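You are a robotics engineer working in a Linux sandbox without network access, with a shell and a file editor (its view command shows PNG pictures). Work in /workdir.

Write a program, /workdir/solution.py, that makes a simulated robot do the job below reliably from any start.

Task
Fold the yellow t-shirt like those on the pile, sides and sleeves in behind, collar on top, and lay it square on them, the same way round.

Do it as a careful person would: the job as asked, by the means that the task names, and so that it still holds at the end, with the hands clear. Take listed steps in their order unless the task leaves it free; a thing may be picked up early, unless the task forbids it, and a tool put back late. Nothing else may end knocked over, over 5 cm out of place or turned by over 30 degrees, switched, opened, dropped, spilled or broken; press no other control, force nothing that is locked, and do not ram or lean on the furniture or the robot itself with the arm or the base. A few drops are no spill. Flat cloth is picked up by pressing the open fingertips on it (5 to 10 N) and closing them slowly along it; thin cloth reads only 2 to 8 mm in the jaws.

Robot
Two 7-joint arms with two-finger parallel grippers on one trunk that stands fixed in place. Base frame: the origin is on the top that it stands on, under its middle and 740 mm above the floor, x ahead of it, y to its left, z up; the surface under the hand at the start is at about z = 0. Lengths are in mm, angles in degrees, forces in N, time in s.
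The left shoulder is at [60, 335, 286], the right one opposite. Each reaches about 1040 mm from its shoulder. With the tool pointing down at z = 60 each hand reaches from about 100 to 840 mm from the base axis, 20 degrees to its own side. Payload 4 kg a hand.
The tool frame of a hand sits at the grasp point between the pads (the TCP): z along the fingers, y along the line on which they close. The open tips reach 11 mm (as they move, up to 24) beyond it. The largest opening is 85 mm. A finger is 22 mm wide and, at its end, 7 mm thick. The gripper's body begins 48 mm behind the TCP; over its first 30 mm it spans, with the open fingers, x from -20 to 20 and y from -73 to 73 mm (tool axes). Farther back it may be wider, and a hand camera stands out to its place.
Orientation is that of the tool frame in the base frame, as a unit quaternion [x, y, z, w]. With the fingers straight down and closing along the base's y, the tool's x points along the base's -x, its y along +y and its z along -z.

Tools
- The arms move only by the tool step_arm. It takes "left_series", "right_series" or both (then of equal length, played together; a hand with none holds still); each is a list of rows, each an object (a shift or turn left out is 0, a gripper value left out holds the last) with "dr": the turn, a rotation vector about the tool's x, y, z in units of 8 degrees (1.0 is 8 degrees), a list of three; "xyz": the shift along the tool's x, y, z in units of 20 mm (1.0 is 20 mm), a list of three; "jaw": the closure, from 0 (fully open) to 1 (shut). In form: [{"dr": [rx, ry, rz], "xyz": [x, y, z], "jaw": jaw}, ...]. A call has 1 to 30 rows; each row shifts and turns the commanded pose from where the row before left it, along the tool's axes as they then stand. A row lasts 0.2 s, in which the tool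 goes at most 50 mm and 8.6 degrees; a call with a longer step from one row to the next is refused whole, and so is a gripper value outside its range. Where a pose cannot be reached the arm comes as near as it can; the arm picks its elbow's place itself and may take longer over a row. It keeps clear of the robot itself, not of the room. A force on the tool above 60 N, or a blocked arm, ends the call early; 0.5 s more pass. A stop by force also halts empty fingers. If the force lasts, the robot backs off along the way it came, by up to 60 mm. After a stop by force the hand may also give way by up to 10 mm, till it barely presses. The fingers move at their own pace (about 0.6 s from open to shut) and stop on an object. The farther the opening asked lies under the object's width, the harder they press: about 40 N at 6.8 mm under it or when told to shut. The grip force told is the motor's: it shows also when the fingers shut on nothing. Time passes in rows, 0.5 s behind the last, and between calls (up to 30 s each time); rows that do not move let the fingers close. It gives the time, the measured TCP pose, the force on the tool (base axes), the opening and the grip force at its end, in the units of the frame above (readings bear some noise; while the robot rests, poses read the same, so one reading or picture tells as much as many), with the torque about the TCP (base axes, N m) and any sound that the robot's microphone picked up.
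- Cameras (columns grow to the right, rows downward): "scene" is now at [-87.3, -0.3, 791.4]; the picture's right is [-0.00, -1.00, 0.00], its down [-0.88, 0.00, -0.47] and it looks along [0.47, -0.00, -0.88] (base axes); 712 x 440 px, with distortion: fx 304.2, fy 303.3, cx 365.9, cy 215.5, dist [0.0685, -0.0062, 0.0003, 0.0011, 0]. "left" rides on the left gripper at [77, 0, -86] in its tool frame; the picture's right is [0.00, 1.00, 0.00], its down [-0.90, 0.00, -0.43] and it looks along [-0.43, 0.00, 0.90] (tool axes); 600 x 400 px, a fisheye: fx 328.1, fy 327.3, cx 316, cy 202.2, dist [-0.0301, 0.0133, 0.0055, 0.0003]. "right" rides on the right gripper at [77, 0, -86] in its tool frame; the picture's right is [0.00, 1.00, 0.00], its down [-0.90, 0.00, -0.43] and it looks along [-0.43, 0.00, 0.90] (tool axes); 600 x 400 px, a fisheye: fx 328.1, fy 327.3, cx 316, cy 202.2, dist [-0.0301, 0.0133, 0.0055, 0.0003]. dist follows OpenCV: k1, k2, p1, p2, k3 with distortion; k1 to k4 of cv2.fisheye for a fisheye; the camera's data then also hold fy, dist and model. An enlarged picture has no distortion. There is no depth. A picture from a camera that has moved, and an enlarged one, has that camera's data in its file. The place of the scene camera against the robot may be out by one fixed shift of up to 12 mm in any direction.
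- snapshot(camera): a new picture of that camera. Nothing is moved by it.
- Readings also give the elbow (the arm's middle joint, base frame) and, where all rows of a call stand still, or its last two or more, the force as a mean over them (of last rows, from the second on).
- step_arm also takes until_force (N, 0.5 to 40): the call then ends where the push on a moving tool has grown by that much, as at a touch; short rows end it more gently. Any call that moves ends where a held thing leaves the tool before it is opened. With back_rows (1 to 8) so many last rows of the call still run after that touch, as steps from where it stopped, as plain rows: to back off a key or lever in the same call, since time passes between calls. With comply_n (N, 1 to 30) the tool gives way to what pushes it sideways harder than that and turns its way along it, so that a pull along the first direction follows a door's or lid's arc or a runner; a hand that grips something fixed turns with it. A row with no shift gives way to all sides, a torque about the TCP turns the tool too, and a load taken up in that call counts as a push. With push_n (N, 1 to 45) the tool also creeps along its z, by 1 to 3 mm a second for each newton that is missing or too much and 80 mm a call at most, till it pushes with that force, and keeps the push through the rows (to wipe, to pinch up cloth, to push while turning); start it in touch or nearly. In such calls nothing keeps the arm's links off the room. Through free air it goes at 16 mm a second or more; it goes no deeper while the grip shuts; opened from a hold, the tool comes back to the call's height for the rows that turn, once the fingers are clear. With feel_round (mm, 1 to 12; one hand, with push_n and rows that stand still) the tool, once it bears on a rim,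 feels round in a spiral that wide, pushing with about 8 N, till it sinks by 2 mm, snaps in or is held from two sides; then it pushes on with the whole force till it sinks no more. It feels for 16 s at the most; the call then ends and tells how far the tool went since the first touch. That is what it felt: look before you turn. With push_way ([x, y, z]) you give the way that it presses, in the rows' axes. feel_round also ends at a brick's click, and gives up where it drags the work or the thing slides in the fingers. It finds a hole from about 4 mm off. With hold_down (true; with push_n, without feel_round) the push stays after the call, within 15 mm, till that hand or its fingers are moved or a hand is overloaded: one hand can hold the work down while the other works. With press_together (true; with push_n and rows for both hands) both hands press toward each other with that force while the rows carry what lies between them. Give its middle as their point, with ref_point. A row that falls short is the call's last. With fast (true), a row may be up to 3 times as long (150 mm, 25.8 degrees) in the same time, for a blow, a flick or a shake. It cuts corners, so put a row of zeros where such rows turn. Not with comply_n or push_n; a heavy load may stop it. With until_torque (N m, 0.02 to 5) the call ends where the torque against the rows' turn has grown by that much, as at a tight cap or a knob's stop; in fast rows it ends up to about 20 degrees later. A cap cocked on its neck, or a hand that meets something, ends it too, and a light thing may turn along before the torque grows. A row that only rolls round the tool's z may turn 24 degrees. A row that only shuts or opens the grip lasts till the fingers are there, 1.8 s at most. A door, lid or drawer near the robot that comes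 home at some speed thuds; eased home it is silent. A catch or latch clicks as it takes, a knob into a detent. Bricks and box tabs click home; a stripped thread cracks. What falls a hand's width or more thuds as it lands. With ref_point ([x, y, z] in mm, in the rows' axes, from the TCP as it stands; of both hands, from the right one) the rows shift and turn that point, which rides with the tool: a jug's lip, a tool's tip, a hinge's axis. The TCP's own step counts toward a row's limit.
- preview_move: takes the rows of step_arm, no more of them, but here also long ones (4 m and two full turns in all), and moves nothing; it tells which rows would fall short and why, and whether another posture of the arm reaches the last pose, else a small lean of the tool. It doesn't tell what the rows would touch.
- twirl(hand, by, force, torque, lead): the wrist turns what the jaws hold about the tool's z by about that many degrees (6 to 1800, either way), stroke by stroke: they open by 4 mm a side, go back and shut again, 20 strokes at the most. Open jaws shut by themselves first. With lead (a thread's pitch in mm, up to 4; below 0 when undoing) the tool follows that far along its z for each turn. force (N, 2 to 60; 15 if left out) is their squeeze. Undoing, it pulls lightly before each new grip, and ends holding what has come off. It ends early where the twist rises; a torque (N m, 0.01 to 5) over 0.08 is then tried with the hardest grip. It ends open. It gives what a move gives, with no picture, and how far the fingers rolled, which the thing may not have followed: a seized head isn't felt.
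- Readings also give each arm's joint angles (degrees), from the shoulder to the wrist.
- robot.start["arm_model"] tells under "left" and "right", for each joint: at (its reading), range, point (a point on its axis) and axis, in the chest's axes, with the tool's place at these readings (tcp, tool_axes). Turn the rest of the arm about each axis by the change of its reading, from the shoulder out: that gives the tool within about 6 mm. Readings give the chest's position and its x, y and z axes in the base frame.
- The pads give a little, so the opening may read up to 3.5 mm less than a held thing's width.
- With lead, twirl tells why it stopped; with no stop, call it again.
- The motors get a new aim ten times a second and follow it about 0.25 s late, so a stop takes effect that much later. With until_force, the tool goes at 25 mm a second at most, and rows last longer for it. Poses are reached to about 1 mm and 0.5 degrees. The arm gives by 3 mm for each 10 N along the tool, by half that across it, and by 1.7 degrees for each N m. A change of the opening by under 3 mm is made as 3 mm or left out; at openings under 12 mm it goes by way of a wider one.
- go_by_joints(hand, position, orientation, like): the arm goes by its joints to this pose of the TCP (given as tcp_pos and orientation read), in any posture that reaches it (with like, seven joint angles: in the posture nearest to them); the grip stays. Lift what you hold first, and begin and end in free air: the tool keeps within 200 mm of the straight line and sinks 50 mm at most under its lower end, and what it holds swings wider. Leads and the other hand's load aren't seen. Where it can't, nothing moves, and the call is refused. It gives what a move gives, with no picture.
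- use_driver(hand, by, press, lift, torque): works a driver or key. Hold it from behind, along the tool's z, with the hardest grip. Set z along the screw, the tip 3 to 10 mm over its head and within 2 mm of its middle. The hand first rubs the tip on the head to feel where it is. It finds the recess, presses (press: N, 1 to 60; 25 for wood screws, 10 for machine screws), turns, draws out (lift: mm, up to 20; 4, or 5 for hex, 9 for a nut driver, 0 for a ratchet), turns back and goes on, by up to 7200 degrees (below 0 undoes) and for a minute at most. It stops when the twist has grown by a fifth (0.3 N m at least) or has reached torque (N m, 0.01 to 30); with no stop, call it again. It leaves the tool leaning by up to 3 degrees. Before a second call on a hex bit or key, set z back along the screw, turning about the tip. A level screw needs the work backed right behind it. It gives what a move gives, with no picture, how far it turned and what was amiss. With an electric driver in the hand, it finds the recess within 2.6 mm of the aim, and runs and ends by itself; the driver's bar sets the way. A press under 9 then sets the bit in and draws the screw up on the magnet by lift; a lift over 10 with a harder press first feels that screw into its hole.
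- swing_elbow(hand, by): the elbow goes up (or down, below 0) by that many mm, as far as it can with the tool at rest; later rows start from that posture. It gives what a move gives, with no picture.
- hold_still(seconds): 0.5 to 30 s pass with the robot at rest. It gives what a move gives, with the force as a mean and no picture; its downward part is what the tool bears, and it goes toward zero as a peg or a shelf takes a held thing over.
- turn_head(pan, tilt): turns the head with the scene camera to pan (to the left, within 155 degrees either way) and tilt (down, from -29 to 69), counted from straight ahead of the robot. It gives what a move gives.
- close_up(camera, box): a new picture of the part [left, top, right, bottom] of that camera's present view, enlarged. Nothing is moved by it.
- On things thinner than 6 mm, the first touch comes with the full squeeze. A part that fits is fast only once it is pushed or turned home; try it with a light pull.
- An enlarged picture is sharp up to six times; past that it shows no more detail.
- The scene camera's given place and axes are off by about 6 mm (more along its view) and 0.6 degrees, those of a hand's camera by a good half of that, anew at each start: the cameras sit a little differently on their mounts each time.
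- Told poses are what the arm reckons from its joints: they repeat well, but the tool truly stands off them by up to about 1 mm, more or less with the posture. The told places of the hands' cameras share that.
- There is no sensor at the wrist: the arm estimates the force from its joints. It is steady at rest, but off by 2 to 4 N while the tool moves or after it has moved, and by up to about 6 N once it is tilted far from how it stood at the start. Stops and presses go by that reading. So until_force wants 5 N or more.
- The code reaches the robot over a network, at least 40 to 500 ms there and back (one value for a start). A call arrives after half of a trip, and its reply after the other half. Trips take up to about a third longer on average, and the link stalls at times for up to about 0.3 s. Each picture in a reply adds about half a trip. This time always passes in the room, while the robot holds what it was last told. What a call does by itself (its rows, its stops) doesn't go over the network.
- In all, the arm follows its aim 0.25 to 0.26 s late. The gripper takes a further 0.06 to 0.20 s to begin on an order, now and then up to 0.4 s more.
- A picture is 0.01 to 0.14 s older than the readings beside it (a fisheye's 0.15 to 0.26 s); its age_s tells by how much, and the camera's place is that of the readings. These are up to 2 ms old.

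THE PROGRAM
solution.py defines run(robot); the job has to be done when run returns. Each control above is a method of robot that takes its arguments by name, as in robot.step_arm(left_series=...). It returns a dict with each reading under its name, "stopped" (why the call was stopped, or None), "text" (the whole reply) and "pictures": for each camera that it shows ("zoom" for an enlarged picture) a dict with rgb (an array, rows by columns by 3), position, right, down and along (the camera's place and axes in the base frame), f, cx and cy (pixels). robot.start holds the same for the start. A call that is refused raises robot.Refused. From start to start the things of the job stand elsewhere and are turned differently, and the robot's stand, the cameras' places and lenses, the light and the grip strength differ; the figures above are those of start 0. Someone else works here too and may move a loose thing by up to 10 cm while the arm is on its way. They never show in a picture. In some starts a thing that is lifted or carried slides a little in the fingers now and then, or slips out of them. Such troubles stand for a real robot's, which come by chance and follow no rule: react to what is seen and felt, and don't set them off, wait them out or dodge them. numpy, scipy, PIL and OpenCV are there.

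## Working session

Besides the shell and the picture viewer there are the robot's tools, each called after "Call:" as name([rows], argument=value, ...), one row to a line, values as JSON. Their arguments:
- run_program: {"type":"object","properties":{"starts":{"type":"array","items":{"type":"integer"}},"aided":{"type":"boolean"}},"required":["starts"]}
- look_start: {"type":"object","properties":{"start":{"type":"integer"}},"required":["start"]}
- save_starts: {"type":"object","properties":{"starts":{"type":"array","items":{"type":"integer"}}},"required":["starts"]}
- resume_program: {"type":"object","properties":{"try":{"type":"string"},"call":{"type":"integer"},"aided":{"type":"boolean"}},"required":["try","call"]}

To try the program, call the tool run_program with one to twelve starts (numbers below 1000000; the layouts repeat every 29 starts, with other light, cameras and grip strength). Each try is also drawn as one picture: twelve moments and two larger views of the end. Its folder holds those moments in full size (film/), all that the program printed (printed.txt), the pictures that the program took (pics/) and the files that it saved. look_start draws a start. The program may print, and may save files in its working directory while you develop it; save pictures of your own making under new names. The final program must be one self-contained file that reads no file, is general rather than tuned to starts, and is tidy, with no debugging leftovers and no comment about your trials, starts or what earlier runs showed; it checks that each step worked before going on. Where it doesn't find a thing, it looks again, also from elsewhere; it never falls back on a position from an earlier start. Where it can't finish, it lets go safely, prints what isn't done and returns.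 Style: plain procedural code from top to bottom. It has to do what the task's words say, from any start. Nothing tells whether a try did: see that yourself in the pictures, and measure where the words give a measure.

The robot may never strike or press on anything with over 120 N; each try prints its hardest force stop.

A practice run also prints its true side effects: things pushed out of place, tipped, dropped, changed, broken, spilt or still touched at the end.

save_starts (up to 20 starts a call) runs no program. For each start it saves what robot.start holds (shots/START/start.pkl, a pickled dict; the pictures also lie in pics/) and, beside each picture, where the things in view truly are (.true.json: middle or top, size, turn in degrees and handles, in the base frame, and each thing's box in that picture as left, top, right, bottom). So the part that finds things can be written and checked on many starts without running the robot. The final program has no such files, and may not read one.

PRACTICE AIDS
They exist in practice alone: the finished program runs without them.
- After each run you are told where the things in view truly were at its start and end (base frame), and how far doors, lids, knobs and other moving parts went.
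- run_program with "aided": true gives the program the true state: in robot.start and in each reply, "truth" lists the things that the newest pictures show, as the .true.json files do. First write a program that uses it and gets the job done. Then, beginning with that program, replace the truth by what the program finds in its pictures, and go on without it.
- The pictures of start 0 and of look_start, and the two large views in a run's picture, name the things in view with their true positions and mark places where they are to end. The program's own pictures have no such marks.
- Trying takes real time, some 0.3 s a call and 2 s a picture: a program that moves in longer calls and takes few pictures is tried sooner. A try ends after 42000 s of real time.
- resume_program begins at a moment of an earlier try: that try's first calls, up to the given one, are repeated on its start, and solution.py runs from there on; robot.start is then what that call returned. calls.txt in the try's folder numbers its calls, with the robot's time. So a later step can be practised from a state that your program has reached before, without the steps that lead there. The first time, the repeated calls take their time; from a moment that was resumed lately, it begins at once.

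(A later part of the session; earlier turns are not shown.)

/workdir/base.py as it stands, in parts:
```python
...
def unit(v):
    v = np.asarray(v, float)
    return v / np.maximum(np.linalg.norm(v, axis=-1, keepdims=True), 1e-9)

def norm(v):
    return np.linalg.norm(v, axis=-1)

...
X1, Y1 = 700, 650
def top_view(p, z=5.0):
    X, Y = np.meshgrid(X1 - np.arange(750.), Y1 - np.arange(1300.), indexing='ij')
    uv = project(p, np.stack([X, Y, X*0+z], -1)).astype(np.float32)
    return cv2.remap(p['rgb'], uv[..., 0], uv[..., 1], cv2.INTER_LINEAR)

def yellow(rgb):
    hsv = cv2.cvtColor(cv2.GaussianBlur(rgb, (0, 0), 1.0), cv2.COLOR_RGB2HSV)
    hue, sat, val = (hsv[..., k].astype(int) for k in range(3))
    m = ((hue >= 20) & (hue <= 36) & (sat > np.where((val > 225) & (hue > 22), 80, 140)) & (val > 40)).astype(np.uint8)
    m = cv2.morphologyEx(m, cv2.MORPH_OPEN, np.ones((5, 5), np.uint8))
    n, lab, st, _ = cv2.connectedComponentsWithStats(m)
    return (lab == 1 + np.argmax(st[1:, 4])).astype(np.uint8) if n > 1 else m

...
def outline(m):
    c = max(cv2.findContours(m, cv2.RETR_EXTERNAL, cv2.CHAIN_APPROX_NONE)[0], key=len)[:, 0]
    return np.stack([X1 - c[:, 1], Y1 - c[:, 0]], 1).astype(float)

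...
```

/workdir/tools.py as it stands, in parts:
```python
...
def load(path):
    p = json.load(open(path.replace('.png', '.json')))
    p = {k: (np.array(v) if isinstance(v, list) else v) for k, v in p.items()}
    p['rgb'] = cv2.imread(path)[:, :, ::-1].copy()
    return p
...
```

```bash
cd /workdir; for d in runs/009*; do echo $d; grep -E 'off|TIGHT|STRAIN|MISS' $d/log.txt | cut -c1-200; grep -A2 -E '^\[(pinched|laid|clear)' $d/log.txt | grep -E 'right|^\[' | tail -6 | sed -E 's/err.*gap/gap/' | cut -c1-170; done
```

```text
runs/009_start0
[pinched] t=52.8 real=1481 stop=
     right [186, 146, 37, -48, 0, 0] gap 4.0 40.1 elb [-6, -5, 545] J [103, 51, 46, 98, -46, 52, -86]
[laid] t=62.6 real=2168 stop=
     right [190, -142, 38, 55, -4, -4] gap 4.0 39.1 elb [99, -105, 639] J [82, 32, 38, 142, -50, 26, 55]
[clear] t=67.2 real=2255 stop=
     right [400, -400, 260, 55, 0, 0] gap 49.6 0.0 elb [151, -249, 689] J [46, 16, 73, 108, -17, 68, 87]
runs/009_start1
[pinched] t=55.0 real=1479 stop=
     right [190, 172, 37, -44, 0, 0] gap 6.3 8.2 elb [-2, 6, 532] J [102, 54, 46, 92, -46, 55, -84]
[laid] t=65.3 real=2075 stop=
     right [190, -118, 38, 55, 0, -2] gap 4.8 23.7 elb [84, -111, 644] J [86, 31, 35, 142, -52, 20, 51]
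[clear] t=69.0 real=2191 stop=
     right [400, -400, 260, 55, 0, 0] gap 50.0 0.0 elb [117, -493, 670] J [105, -25, 97, 108, 26, 71, 38]
runs/009_start12
[pinched] t=60.8 real=1629 stop=
     right [157, 162, 39, -80, -3, 15] gap 4.4 20.3 elb [55, -48, 598] J [92, 42, 26, 110, -56, 29, -104]
[laid] t=71.6 real=2203 stop=
     right [140, -118, 38, 55, -6, -4] gap 4.0 20.2 elb [107, -127, 651] J [78, 29, 19, 142, -38, 20, 30]
[clear] t=76.1 real=2262 stop=
     right [400, -400, 260, 55, 0, 0] gap 49.9 0.1 elb [143, -267, 694] J [42, 14, 66, 108, -13, 67, 84]
runs/009_start15
[pinched] t=65.9 real=1705 stop=
     right [191, 148, 37, -54, 0, 0] gap 3.6 8.4 elb [-6, -2, 541] J [103, 52, 47, 97, -47, 53, -90]
[laid] t=76.4 real=2203 stop=
     right [190, -142, 38, 55, -4, -4] gap 3.6 8.1 elb [105, -111, 642] J [80, 32, 35, 142, -47, 24, 52]
[clear] t=80.2 real=2263 stop=
     right [400, -400, 260, 55, 0, 0] gap 50.0 0.0 elb [151, -254, 690] J [45, 16, 71, 108, -16, 68, 86]
runs/009_start18
[pinched] t=50.6 real=1329 stop=
     right [135, 156, 38, -40, -8, 6] gap 4.4 7.6 elb [36, -30, 580] J [96, 45, 31, 103, -48, 43, -75]
[laid] t=60.5 real=2026 stop=
     right [140, -142, 38, 55, -6, -8] gap 4.0 6.8 elb [72, -103, 640] J [89, 32, 33, 142, -42, 27, 38]
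[clear] t=64.9 real=2125 stop=
     right [400, -400, 260, 55, 0, 0] gap 50.4 0.1 elb [114, -474, 678] J [106, -22, 100, 108, 24, 69, 42]
runs/009_start2
[pinched] t=50.8 real=1420 stop=
     right [135, 149, 39, -59, -8, 13] gap 4.5 9.9 elb [40, -42, 592] J [95, 43, 31, 111, -62, 37, -79]
[laid] t=61.4 real=2005 stop=
     right [140, -142, 38, 55, -6, -8] gap 4.5 9.5 elb [70, -103, 640] J [89, 32, 34, 143, -44, 26, 39]
[clear] t=65.8 real=2110 stop=
     right [400, -400, 260, 55, 0, 0] gap 49.9 0.0 elb [115, -484, 674] J [105, -24, 98, 108, 25, 70, 40]
runs/009_start22
[pinched] t=55.8 real=1565 stop=
     right [182, 228, 37, -40, 0, 0] gap 4.8 40.7 elb [15, 21, 513] J [98, 57, 41, 79, -40, 59, -90]
[laid] t=66.6 real=2274 stop=
     right [190, -68, 38, 55, 0, 0] gap 4.3 40.5 elb [90, -110, 643] J [84, 32, 27, 136, -43, 20, 36]
[clear] t=70.8 real=2338 stop=
     right [400, -400, 260, 55, 0, 0] gap 50.4 0.1 elb [145, -263, 693] J [43, 14, 68, 108, -14, 67, 85]
runs/009_start3
[pinched] t=55.9 real=1458 stop=
     right [186, 228, 38, -33, 0, 0] gap 4.4 35.0 elb [21, 21, 515] J [98, 56, 40, 79, -39, 59, -83]
[laid] t=66.7 real=2077 stop=
     right [190, -68, 38, 55, 0, 0] gap 4.0 34.6 elb [90, -108, 642] J [84, 32, 27, 136, -42, 21, 35]
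[clear] t=70.7 real=2193 stop=
     right [400, -400, 260, 55, 0, 0] gap 49.9 0.1 elb [147, -261, 692] J [43, 14, 68, 108, -15, 67, 85]
runs/009_start4
[pinched] t=57.0 real=1485 stop=
     right [138, 164, 39, -61, -7, 13] gap 4.8 22.6 elb [15, -29, 576] J [100, 46, 39, 109, -66, 42, -79]
[laid] t=68.0 real=2150 stop=
     right [140, -142, 38, 55, -6, -8] gap 4.4 21.1 elb [52, -93, 633] J [94, 34, 40, 143, -48, 30, 45]
[clear] t=71.9 real=2230 stop=
     right [400, -400, 260, 55, 0, 0] gap 50.4 0.0 elb [123, -511, 661] J [105, -28, 94, 108, 29, 72, 34]
runs/009_start5
[pinched] t=65.8 real=1920 stop=
     right [179, 149, 37, -36, 0, 0] gap 3.9 4.1 elb [3, -10, 553] J [101, 50, 42, 98, -42, 49, -77]
[laid] t=76.1 real=2312 stop=
     right [190, -142, 38, 55, -4, -4] gap 3.9 3.7 elb [102, -107, 640] J [81, 32, 36, 142, -49, 25, 54]
[clear] t=80.1 real=2351 stop=
     right [400, -400, 260, 55, 0, 0] gap 50.4 0.1 elb [150, -253, 690] J [45, 16, 72, 108, -16, 68, 87]
runs/009_start7
[pinched] t=62.9 real=1650 stop=
     right [224, 234, 37, -87, 0, 0] gap 4.8 7.2 elb [31, 35, 493] J [96, 60, 46, 75, -44, 64, -132]
[laid] t=76.8 real=2264 stop=
     right [190, -68, 38, 95, 0, 0] gap 4.5 6.2 elb [110, -122, 648] J [78, 30, 19, 135, -31, 18, 63]
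[clear] t=80.8 real=2322 stop=
     right [400, -400, 260, 60, 0, 0] gap 50.0 0.0 elb [147, -259, 691] J [44, 15, 70, 108, -15, 68, 90]
runs/009_start9
[pinched] t=71.4 real=2146 stop=
     right [138, 169, 39, -70, -7, 19] gap 3.8 34.8 elb [100, -61, 607] J [83, 40, 12, 113, -62, 22, -87]
[laid] t=82.7 real=2466 stop=
     right [140, -118, 38, 55, -6, -4] gap 3.5 34.9 elb [106, -127, 652] J [79, 29, 19, 142, -37, 20, 30]
[clear] t=87.3 real=2508 stop=
     right [400, -400, 260, 55, 0, 0] gap 49.9 0.1 elb [144, -268, 694] J [42, 14, 66, 108, -13, 67, 84]
```

```bash
cd /workdir; python - <<'E'
import json,glob,pickle
for n in range(29):
    try: t=json.load(open(f'shots/{n}/pics/000_scene.true.json'))['things']
    except Exception as e: print(n,'none'); continue
    if n==0: print(json.dumps(t)[:2500])
    print(n,[(x['name'][:12],x.get('centre'),x.get('turn', x.get('turn_deg'))) for x in t])
E
```

```text
[{"name": "yellow t-shirt", "centre": [316.0, -20.0, 26.0], "corners": [[425.0, -63.0, 5.0], [384.0, 54.0, 31.0], [223.0, 77.0, 7.0], [275.0, -127.0, 8.0]], "top_z": 73.0, "own_corners": [[299.0, -13.0, 1.0], [329.0, -72.0, 1.0], [348.0, -110.0, 5.0], [255.0, 57.0, 1.0]], "lies_open": 0.24, "neck": [309.0, -135.0, 1.0], "box": [333, 185, 419, 251]}, {"name": "folded red t-shirt", "centre": [345.0, -381.0, 31.0], "size": [189.0, 229.0, 21.0], "yaw": 91.0, "tilt": 0, "foot_top_z": [21.0, 42.0], "box": [463, 174, 543, 244]}, {"name": "folded teal t-shirt", "centre": [335.0, -385.0, 10.0], "size": [189.0, 229.0, 21.0], "yaw": 89.0, "tilt": 0, "foot_top_z": [-2.0, 22.0], "box": [465, 191, 540, 248]}]
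0 [('yellow t-shi', [316.0, -20.0, 26.0], None), ('folded red t', [345.0, -381.0, 31.0], None), ('folded teal ', [335.0, -385.0, 10.0], None)]
1 [('yellow t-shi', [212.0, 24.0, 26.0], None), ('folded red t', [345.0, -331.0, 31.0], None), ('folded teal ', [335.0, -335.0, 10.0], None)]
2 [('yellow t-shi', [198.0, -53.0, 26.0], None), ('folded red t', [295.0, -431.0, 31.0], None), ('folded teal ', [285.0, -435.0, 10.0], None)]
3 [('yellow t-shi', [279.0, 152.0, 26.0], None), ('folded red t', [345.0, -281.0, 31.0], None), ('folded teal ', [335.0, -285.0, 10.0], None)]
4 [('yellow t-shi', [191.0, -75.0, 26.0], None), ('folded red t', [295.0, -431.0, 31.0], None), ('folded teal ', [285.0, -435.0, 10.0], None)]
5 [('yellow t-shi', [238.0, -9.0, 26.0], None), ('folded red t', [345.0, -381.0, 31.0], None), ('folded teal ', [335.0, -385.0, 10.0], None)]
6 [('yellow t-shi', [315.0, 12.0, 26.0], None), ('folded red t', [345.0, -381.0, 31.0], None), ('folded teal ', [335.0, -385.0, 10.0], None)]
7 [('yellow t-shi', [305.0, 137.0, 26.0], None), ('folded red t', [345.0, -281.0, 31.0], None), ('folded teal ', [335.0, -285.0, 10.0], None)]
8 [('yellow t-shi', [264.0, -64.0, 26.0], None), ('folded red t', [345.0, -381.0, 31.0], None), ('folded teal ', [335.0, -385.0, 10.0], None)]
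9 [('yellow t-shi', [211.0, 107.0, 26.0], None), ('folded red t', [295.0, -331.0, 31.0], None), ('folded teal ', [285.0, -335.0, 10.0], None)]
10 [('yellow t-shi', [220.0, 51.0, 26.0], None), ('folded red t', [345.0, -381.0, 31.0], None), ('folded teal ', [335.0, -385.0, 10.0], None)]
11 [('yellow t-shi', [252.0, 76.0, 26.0], None), ('folded red t', [345.0, -281.0, 31.0], None), ('folded teal ', [335.0, -285.0, 10.0], None)]
12 [('yellow t-shi', [207.0, 59.0, 26.0], None), ('folded red t', [295.0, -331.0, 31.0], None), ('folded teal ', [285.0, -335.0, 10.0], None)]
13 [('yellow t-shi', [244.0, -35.0, 26.0], None), ('folded red t', [345.0, -381.0, 31.0], None), ('folded teal ', [335.0, -385.0, 10.0], None)]
14 [('yellow t-shi', [325.0, -34.0, 26.0], None), ('folded red t', [345.0, -381.0, 31.0], None), ('folded teal ', [335.0, -385.0, 10.0], None)]
15 [('yellow t-shi', [355.0, -18.0, 26.0], None), ('folded red t', [345.0, -381.0, 31.0], None), ('folded teal ', [335.0, -385.0, 10.0], None)]
16 [('yellow t-shi', [251.0, -34.0, 26.0], None), ('folded red t', [345.0, -381.0, 31.0], None), ('folded teal ', [335.0, -385.0, 10.0], None)]
17 [('yellow t-shi', [250.0, -25.0, 26.0], None), ('folded red t', [345.0, -381.0, 31.0], None), ('folded teal ', [335.0, -385.0, 10.0], None)]
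18 [('yellow t-shi', [189.0, 5.0, 26.0], None), ('folded red t', [295.0, -431.0, 31.0], None), ('folded teal ', [285.0, -435.0, 10.0], None)]
19 [('yellow t-shi', [238.0, 107.0, 26.0], None), ('folded red t', [295.0, -331.0, 31.0], None), ('folded teal ', [285.0, -335.0, 10.0], None)]
20 [('yellow t-shi', [216.0, -42.0, 26.0], None), ('folded red t', [345.0, -381.0, 31.0], None), ('folded teal ', [335.0, -385.0, 10.0], None)]
21 [('yellow t-shi', [181.0, 75.0, 26.0], None)]
22 [('yellow t-shi', [273.0, 94.0, 26.0], None), ('folded red t', [345.0, -281.0, 31.0], None), ('folded teal ', [335.0, -285.0, 10.0], None)]
23 [('yellow t-shi', [218.0, 89.0, 26.0], None), ('folded red t', [345.0, -331.0, 31.0], None), ('folded teal ', [335.0, -335.0, 10.0], None)]
24 [('yellow t-shi', [247.0, 50.0, 26.0], None), ('folded red t', [345.0, -381.0, 31.0], None), ('folded teal ', [335.0, -385.0, 10.0], None)]
25 [('yellow t-shi', [206.0, 112.0, 26.0], None), ('folded red t', [295.0, -331.0, 31.0], None), ('folded teal ', [285.0, -335.0, 10.0], None)]
26 [('yellow t-shi', [192.0, -84.0, 26.0], None), ('folded red t', [295.0, -431.0, 31.0], None), ('folded teal ', [285.0, -435.0, 10.0], None)]
27 [('yellow t-shi', [203.0, 83.0, 26.0], None), ('folded red t', [295.0, -331.0, 31.0], None), ('folded teal ', [285.0, -335.0, 10.0], None)]
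28 [('yellow t-shi', [195.0, 109.0, 26.0], None), ('folded red t', [295.0, -331.0, 31.0], None), ('folded teal ', [285.0, -335.0, 10.0], None)]
```

```bash
cd /workdir; cat > t3.py <<'E'
exec(open('base.py').read())
from tools import load, tile
import glob
np.set_printoptions(suppress=True,linewidth=220,precision=1)
def sample(im, P):
    P=np.asarray(P,np.float32)
    return cv2.remap(im, Y1-P[...,1], X1-P[...,0], cv2.INTER_LINEAR)
def edges(m):
    o=outline(m); n=len(o); out=[]; free=np.ones(n,bool)
    for _ in range(5):
        best=None
        for i in range(0,n,8):
            for w in (70,130):
                if not(free[i] and free[(i+w)%n]): continue
                e=unit(o[(i+w)%n]-o[i]); nn=np.array([-e[1],e[0]])
                ok=np.roll((abs((o-o[i])@nn)<5)&free,-i)
                a=np.argmin(ok); b=np.argmin(ok[::-1])
                idx=(i+np.arange(-b,a))%n
                L=norm(o[idx[0]]-o[idx[-1]])
                if best is None or L>best[0]: best=L,idx
        if best is None or best[0]<110: break
        free[best[1]]=False; out.append(o[best[1]])
    return out
ims=[]
for f in sum([sorted(glob.glob(d+'/pics/*zoom.png'))[1:3] for d in sorted(glob.glob('runs/009*'))],[])+[sorted(glob.glob(f'runs/008_start{k}/pics/*zoom.png'))[3] for k in (5,22,0,1)]:
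    p=load(f); T=top_view(p); m=yellow(T); g=T[...,1].astype(np.float32)+T[...,0]
    print(f)
    im=T[:,:,::-1].copy()
    for seg in edges(m):
        e=unit(seg[-1]-seg[0]); n=np.array([-e[1],e[0]])
        if sample(m,(seg+10*n)[None]).mean()<.5: n=-n
        k=31; sm=np.stack([np.convolve(seg[:,j],np.ones(k)/k,'valid') for j in (0,1)],1)
        prof=sample(g, sm[:,None]+np.arange(4,34)[:,None]*n)
        pr=np.median(prof/np.median(prof,1,keepdims=True),0)
        r=(np.minimum(pr[:-10],pr[10:])-pr[5:-5])*100
        print('   ',seg[0],seg[-1],round(norm(seg[0]-seg[-1])),'stitch %.1f at %d'%(r.max(),9+r.argmax()))
E
python t3.py
```

```text
runs/009_start0/pics/020_zoom.png
    [568. -26.] [462. 215.] 263 stitch 12.5 at 14
    [461. 215.] [225. 125.] 253 stitch 0.6 at 28
    [178. 136.] [181. -33.] 169 stitch 0.9 at 28
    [ 229. -133.] [ 379. -169.] 154 stitch 3.1 at 25
runs/009_start0/pics/033_zoom.png
    [473. 219.] [197. 169.] 280 stitch 14.7 at 13
    [178. 180.] [195. -82.] 263 stitch 0.3 at 28
    [525. -23.] [473. 218.] 247 stitch 0.9 at 24
    [ 201. -126.] [ 435. -200.] 245 stitch 0.6 at 22
    [ 442. -208.] [ 559. -124.] 144 stitch 0.8 at 18
runs/009_start1/pics/022_zoom.png
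    [186. 186.] [ 185. -111.] 297 stitch 0.5 at 25
    [570.  24.] [458. 252.] 254 stitch 8.7 at 18
    [457. 254.] [227. 158.] 249 stitch 0.1 at 28
    [ 396. -123.] [569. -24.] 199 stitch 0.5 at 22
    [ 248. -120.] [ 389. -178.] 152 stitch 0.4 at 28
runs/009_start1/pics/035_zoom.png
    [476. 239.] [200. 195.] 279 stitch 11.8 at 15
    [ 191. -103.] [ 437. -180.] 258 stitch 0.1 at 15
    [530.  -2.] [476. 238.] 246 stitch 0.2 at 20
    [176. 185.] [204. -54.] 241 stitch 0.0 at 28
    [ 442. -193.] [ 567. -109.] 151 stitch 0.2 at 28
runs/009_start12/pics/022_zoom.png
    [531. -26.] [403. 244.] 299 stitch 5.3 at 19
    [402. 244.] [181. 142.] 243 stitch 0.3 at 28
    [149. 177.] [124. -54.] 232 stitch 0.0 at 19
    [ 322. -118.] [530. -26.] 227 stitch 0.7 at 12
runs/009_start12/pics/036_zoom.png
    [420. 233.] [132. 192.] 291 stitch 11.5 at 14
    [133. 191.] [157. -66.] 258 stitch 0.3 at 19
    [489.  -6.] [437. 241.] 252 stitch 0.1 at 20
    [ 513. -121.] [517.  14.] 135 stitch 0.6 at 21
    [ 239. -129.] [ 356. -178.] 127 stitch 3.5 at 22
runs/009_start15/pics/020_zoom.png
    [484. 195.] [233. 126.] 260 stitch -0.1 at 24
    [560. -28.] [484. 194.] 235 stitch 10.5 at 18
    [173.  94.] [ 175. -138.] 232 stitch 0.1 at 28
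    [ 389. -117.] [578. -54.] 199 stitch 0.1 at 13
    [ 260. -136.] [ 387. -145.] 127 stitch 0.2 at 20
runs/009_start15/pics/033_zoom.png
    [477. 234.] [161. 174.] 322 stitch 11.2 at 15
    [ 194. -137.] [ 449. -200.] 263 stitch 0.2 at 27
    [161. 173.] [200. -79.] 255 stitch -0.2 at 28
    [534.  -6.] [477. 233.] 246 stitch 0.6 at 18
    [ 550. -139.] [556.   8.] 147 stitch 1.0 at 28
runs/009_start18/pics/022_zoom.png
    [417. 232.] [180. 140.] 254 stitch -0.4 at 13
    [130. 143.] [ 135. -102.] 245 stitch 0.2 at 26
    [ 147. -133.] [ 348. -197.] 211 stitch 0.3 at 23
    [514.  52.] [417. 231.] 204 stitch 9.4 at 23
    [ 350. -149.] [514. -55.] 189 stitch 0.8 at 23
runs/009_start18/pics/035_zoom.png
    [420. 226.] [129. 175.] 295 stitch 6.9 at 19
    [125. 176.] [147. -80.] 257 stitch -0.4 at 24
    [479. -14.] [420. 225.] 246 stitch 0.5 at 19
    [ 158. -132.] [ 390. -202.] 242 stitch 0.4 at 19
    [ 395. -210.] [ 513. -126.] 145 stitch 0.6 at 18
runs/009_start2/pics/020_zoom.png
    [528. -32.] [402. 225.] 286 stitch 12.1 at 15
    [124. 145.] [ 124. -121.] 266 stitch 0.9 at 28
    [395. 230.] [171. 131.] 245 stitch 0.6 at 28
    [ 335. -132.] [513. -53.] 195 stitch 4.5 at 9
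    [ 175. -124.] [ 331. -161.] 160 stitch 0.3 at 27
runs/009_start2/pics/034_zoom.png
    [423. 217.] [120. 160.] 308 stitch 15.8 at 15
    [121. 159.] [ 145. -101.] 261 stitch 0.4 at 27
    [485. -23.] [423. 216.] 247 stitch 0.6 at 22
    [ 191. -144.] [ 419. -122.] 229 stitch 0.4 at 10
    [ 519. -127.] [510.  -7.] 120 stitch 1.2 at 25
runs/009_start22/pics/022_zoom.png
    [176. 241.] [192. -59.] 300 stitch 0.9 at 27
    [457. 308.] [229. 207.] 249 stitch -0.0 at 28
    [571.  96.] [457. 307.] 240 stitch 12.7 at 17
    [407. -77.] [567.  18.] 186 stitch 1.0 at 21
    [207. -62.] [ 380. -108.] 179 stitch 0.4 at 21
runs/009_start22/pics/035_zoom.png
    [161. -38.] [ 441. -135.] 296 stitch 0.5 at 19
    [464. 295.] [195. 239.] 275 stitch 14.2 at 14
    [175. 251.] [201.  -1.] 253 stitch 0.1 at 28
    [532.  53.] [465. 294.] 250 stitch 0.4 at 20
    [ 445. -144.] [569. -57.] 151 stitch 0.5 at 26
runs/009_start3/pics/022_zoom.png
    [179. 241.] [201. -71.] 313 stitch -1.1 at 22
    [468. 316.] [236. 212.] 254 stitch -0.1 at 20
    [581. 109.] [469. 315.] 234 stitch 8.6 at 19
    [215. -64.] [ 416. -118.] 208 stitch 0.6 at 20
    [415. -68.] [589.  39.] 204 stitch 0.6 at 20
runs/009_start3/pics/035_zoom.png
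    [487. 292.] [178. 224.] 316 stitch 11.7 at 14
    [551.  46.] [488. 291.] 253 stitch 0.3 at 19
    [177. 223.] [213. -27.] 253 stitch -0.2 at 26
    [176. -76.] [ 403. -113.] 230 stitch 0.4 at 24
    [ 464. -149.] [582. -66.] 144 stitch 0.2 at 21
runs/009_start4/pics/022_zoom.png
    [133. 177.] [ 128. -126.] 303 stitch -0.0 at 27
    [521.  -6.] [396. 236.] 272 stitch 11.0 at 15
    [395. 237.] [170. 144.] 243 stitch -0.2 at 28
    [ 124. -130.] [ 336. -210.] 227 stitch 0.1 at 21
    [ 325. -154.] [521. -41.] 226 stitch 0.2 at 22
runs/009_start4/pics/036_zoom.png
    [434. 178.] [166. 167.] 268 stitch 0.9 at 28
    [ 261. -137.] [ 526. -122.] 265 stitch 0.3 at 28
    [131. 186.] [148. -35.] 222 stitch 0.9 at 28
    [468. -37.] [434. 177.] 217 stitch 0.5 at 23
    [141. -86.] [ 258. -136.] 127 stitch 4.2 at 15
runs/009_start5/pics/022_zoom.png
    [471. 221.] [228. 134.] 258 stitch 0.0 at 28
    [173. 112.] [ 175. -129.] 241 stitch -0.3 at 28
    [557.  30.] [473. 219.] 207 stitch 10.1 at 16
    [ 395. -148.] [553. -80.] 172 stitch 0.6 at 16
    [ 261. -144.] [ 388. -171.] 130 stitch 1.4 at 24
runs/009_start5/pics/035_zoom.png
    [453. 239.] [168. 171.] 293 stitch 9.6 at 14
    [ 183. -140.] [ 463. -192.] 285 stitch 0.3 at 18
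    [162. 164.] [208. -82.] 250 stitch -0.1 at 28
    [544.   4.] [474. 234.] 240 stitch 0.2 at 26
    [ 548. -137.] [553.  10.] 147 stitch 1.7 at 28
runs/009_start7/pics/022_zoom.png
    [192. 252.] [176. -57.] 309 stitch 0.3 at 28
    [484. 293.] [240. 212.] 257 stitch 0.1 at 28
    [581.  60.] [485. 292.] 251 stitch 10.2 at 17
    [223. -52.] [399. -83.] 179 stitch 0.8 at 24
    [386. -22.] [535.  15.] 154 stitch 0.1 at 16
runs/009_start7/pics/037_zoom.png
    [517. 293.] [189. 241.] 332 stitch 14.7 at 14
    [189. 240.] [223. -16.] 258 stitch -0.2 at 28
    [566.  46.] [517. 292.] 251 stitch 1.0 at 19
    [249. -82.] [ 448. -147.] 209 stitch 0.7 at 16
    [575. -91.] [579.  50.] 141 stitch 0.2 at 20
runs/009_start9/pics/020_zoom.png
    [415. 244.] [171. 153.] 260 stitch -0.0 at 28
    [511.  41.] [416. 243.] 223 stitch 8.3 at 20
    [127. 151.] [134. -63.] 214 stitch 0.7 at 28
    [ 347. -109.] [508. -36.] 177 stitch -0.2 at 28
    [ 172. -113.] [ 329. -161.] 164 stitch 0.6 at 14
runs/009_start9/pics/034_zoom.png
    [413. 241.] [137. 199.] 279 stitch 11.0 at 14
    [119. 204.] [143. -52.] 257 stitch -0.3 at 28
    [472.   3.] [414. 240.] 244 stitch 0.9 at 17
    [ 157. -102.] [ 379. -185.] 237 stitch 0.4 at 24
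    [ 380. -188.] [ 508. -109.] 150 stitch 0.6 at 27
runs/008_start5/pics/035_zoom.png
    [157. 171.] [ 150. -124.] 295 stitch 25.3 at 15
    [ 151. -124.] [ 441. -130.] 290 stitch -0.1 at 16
    [573.  95.] [469. 281.] 213 stitch 0.7 at 18
    [391. 190.] [189. 170.] 203 stitch 4.2 at 16
    [566. -67.] [560.  68.] 135 stitch 0.4 at 15
runs/008_start22/pics/037_zoom.png
    [185. -48.] [ 490. -138.] 318 stitch 14.2 at 14
    [ 491. -136.] [569. 147.] 294 stitch 1.1 at 18
    [243. 184.] [185. -47.] 238 stitch -0.3 at 25
    [381. 308.] [204. 250.] 186 stitch 0.3 at 22
    [565. 235.] [462. 297.] 120 stitch 1.0 at 27
runs/008_start0/pics/037_zoom.png
    [384. 156.] [159. 162.] 225 stitch 1.0 at 28
    [ 170. -148.] [ 342. -110.] 176 stitch 1.8 at 23
    [ 506. -118.] [487.  52.] 171 stitch 2.3 at 14
    [235. -10.] [ 174. -129.] 134 stitch -4.9 at 27
runs/008_start1/pics/037_zoom.png
    [202. 166.] [ 202. -118.] 284 stitch -0.3 at 19
    [376. 250.] [202. 217.] 177 stitch 0.6 at 22
    [235. -59.] [330.  75.] 164 stitch 0.3 at 18
    [374. 114.] [455. 240.] 150 stitch 8.6 at 10
```

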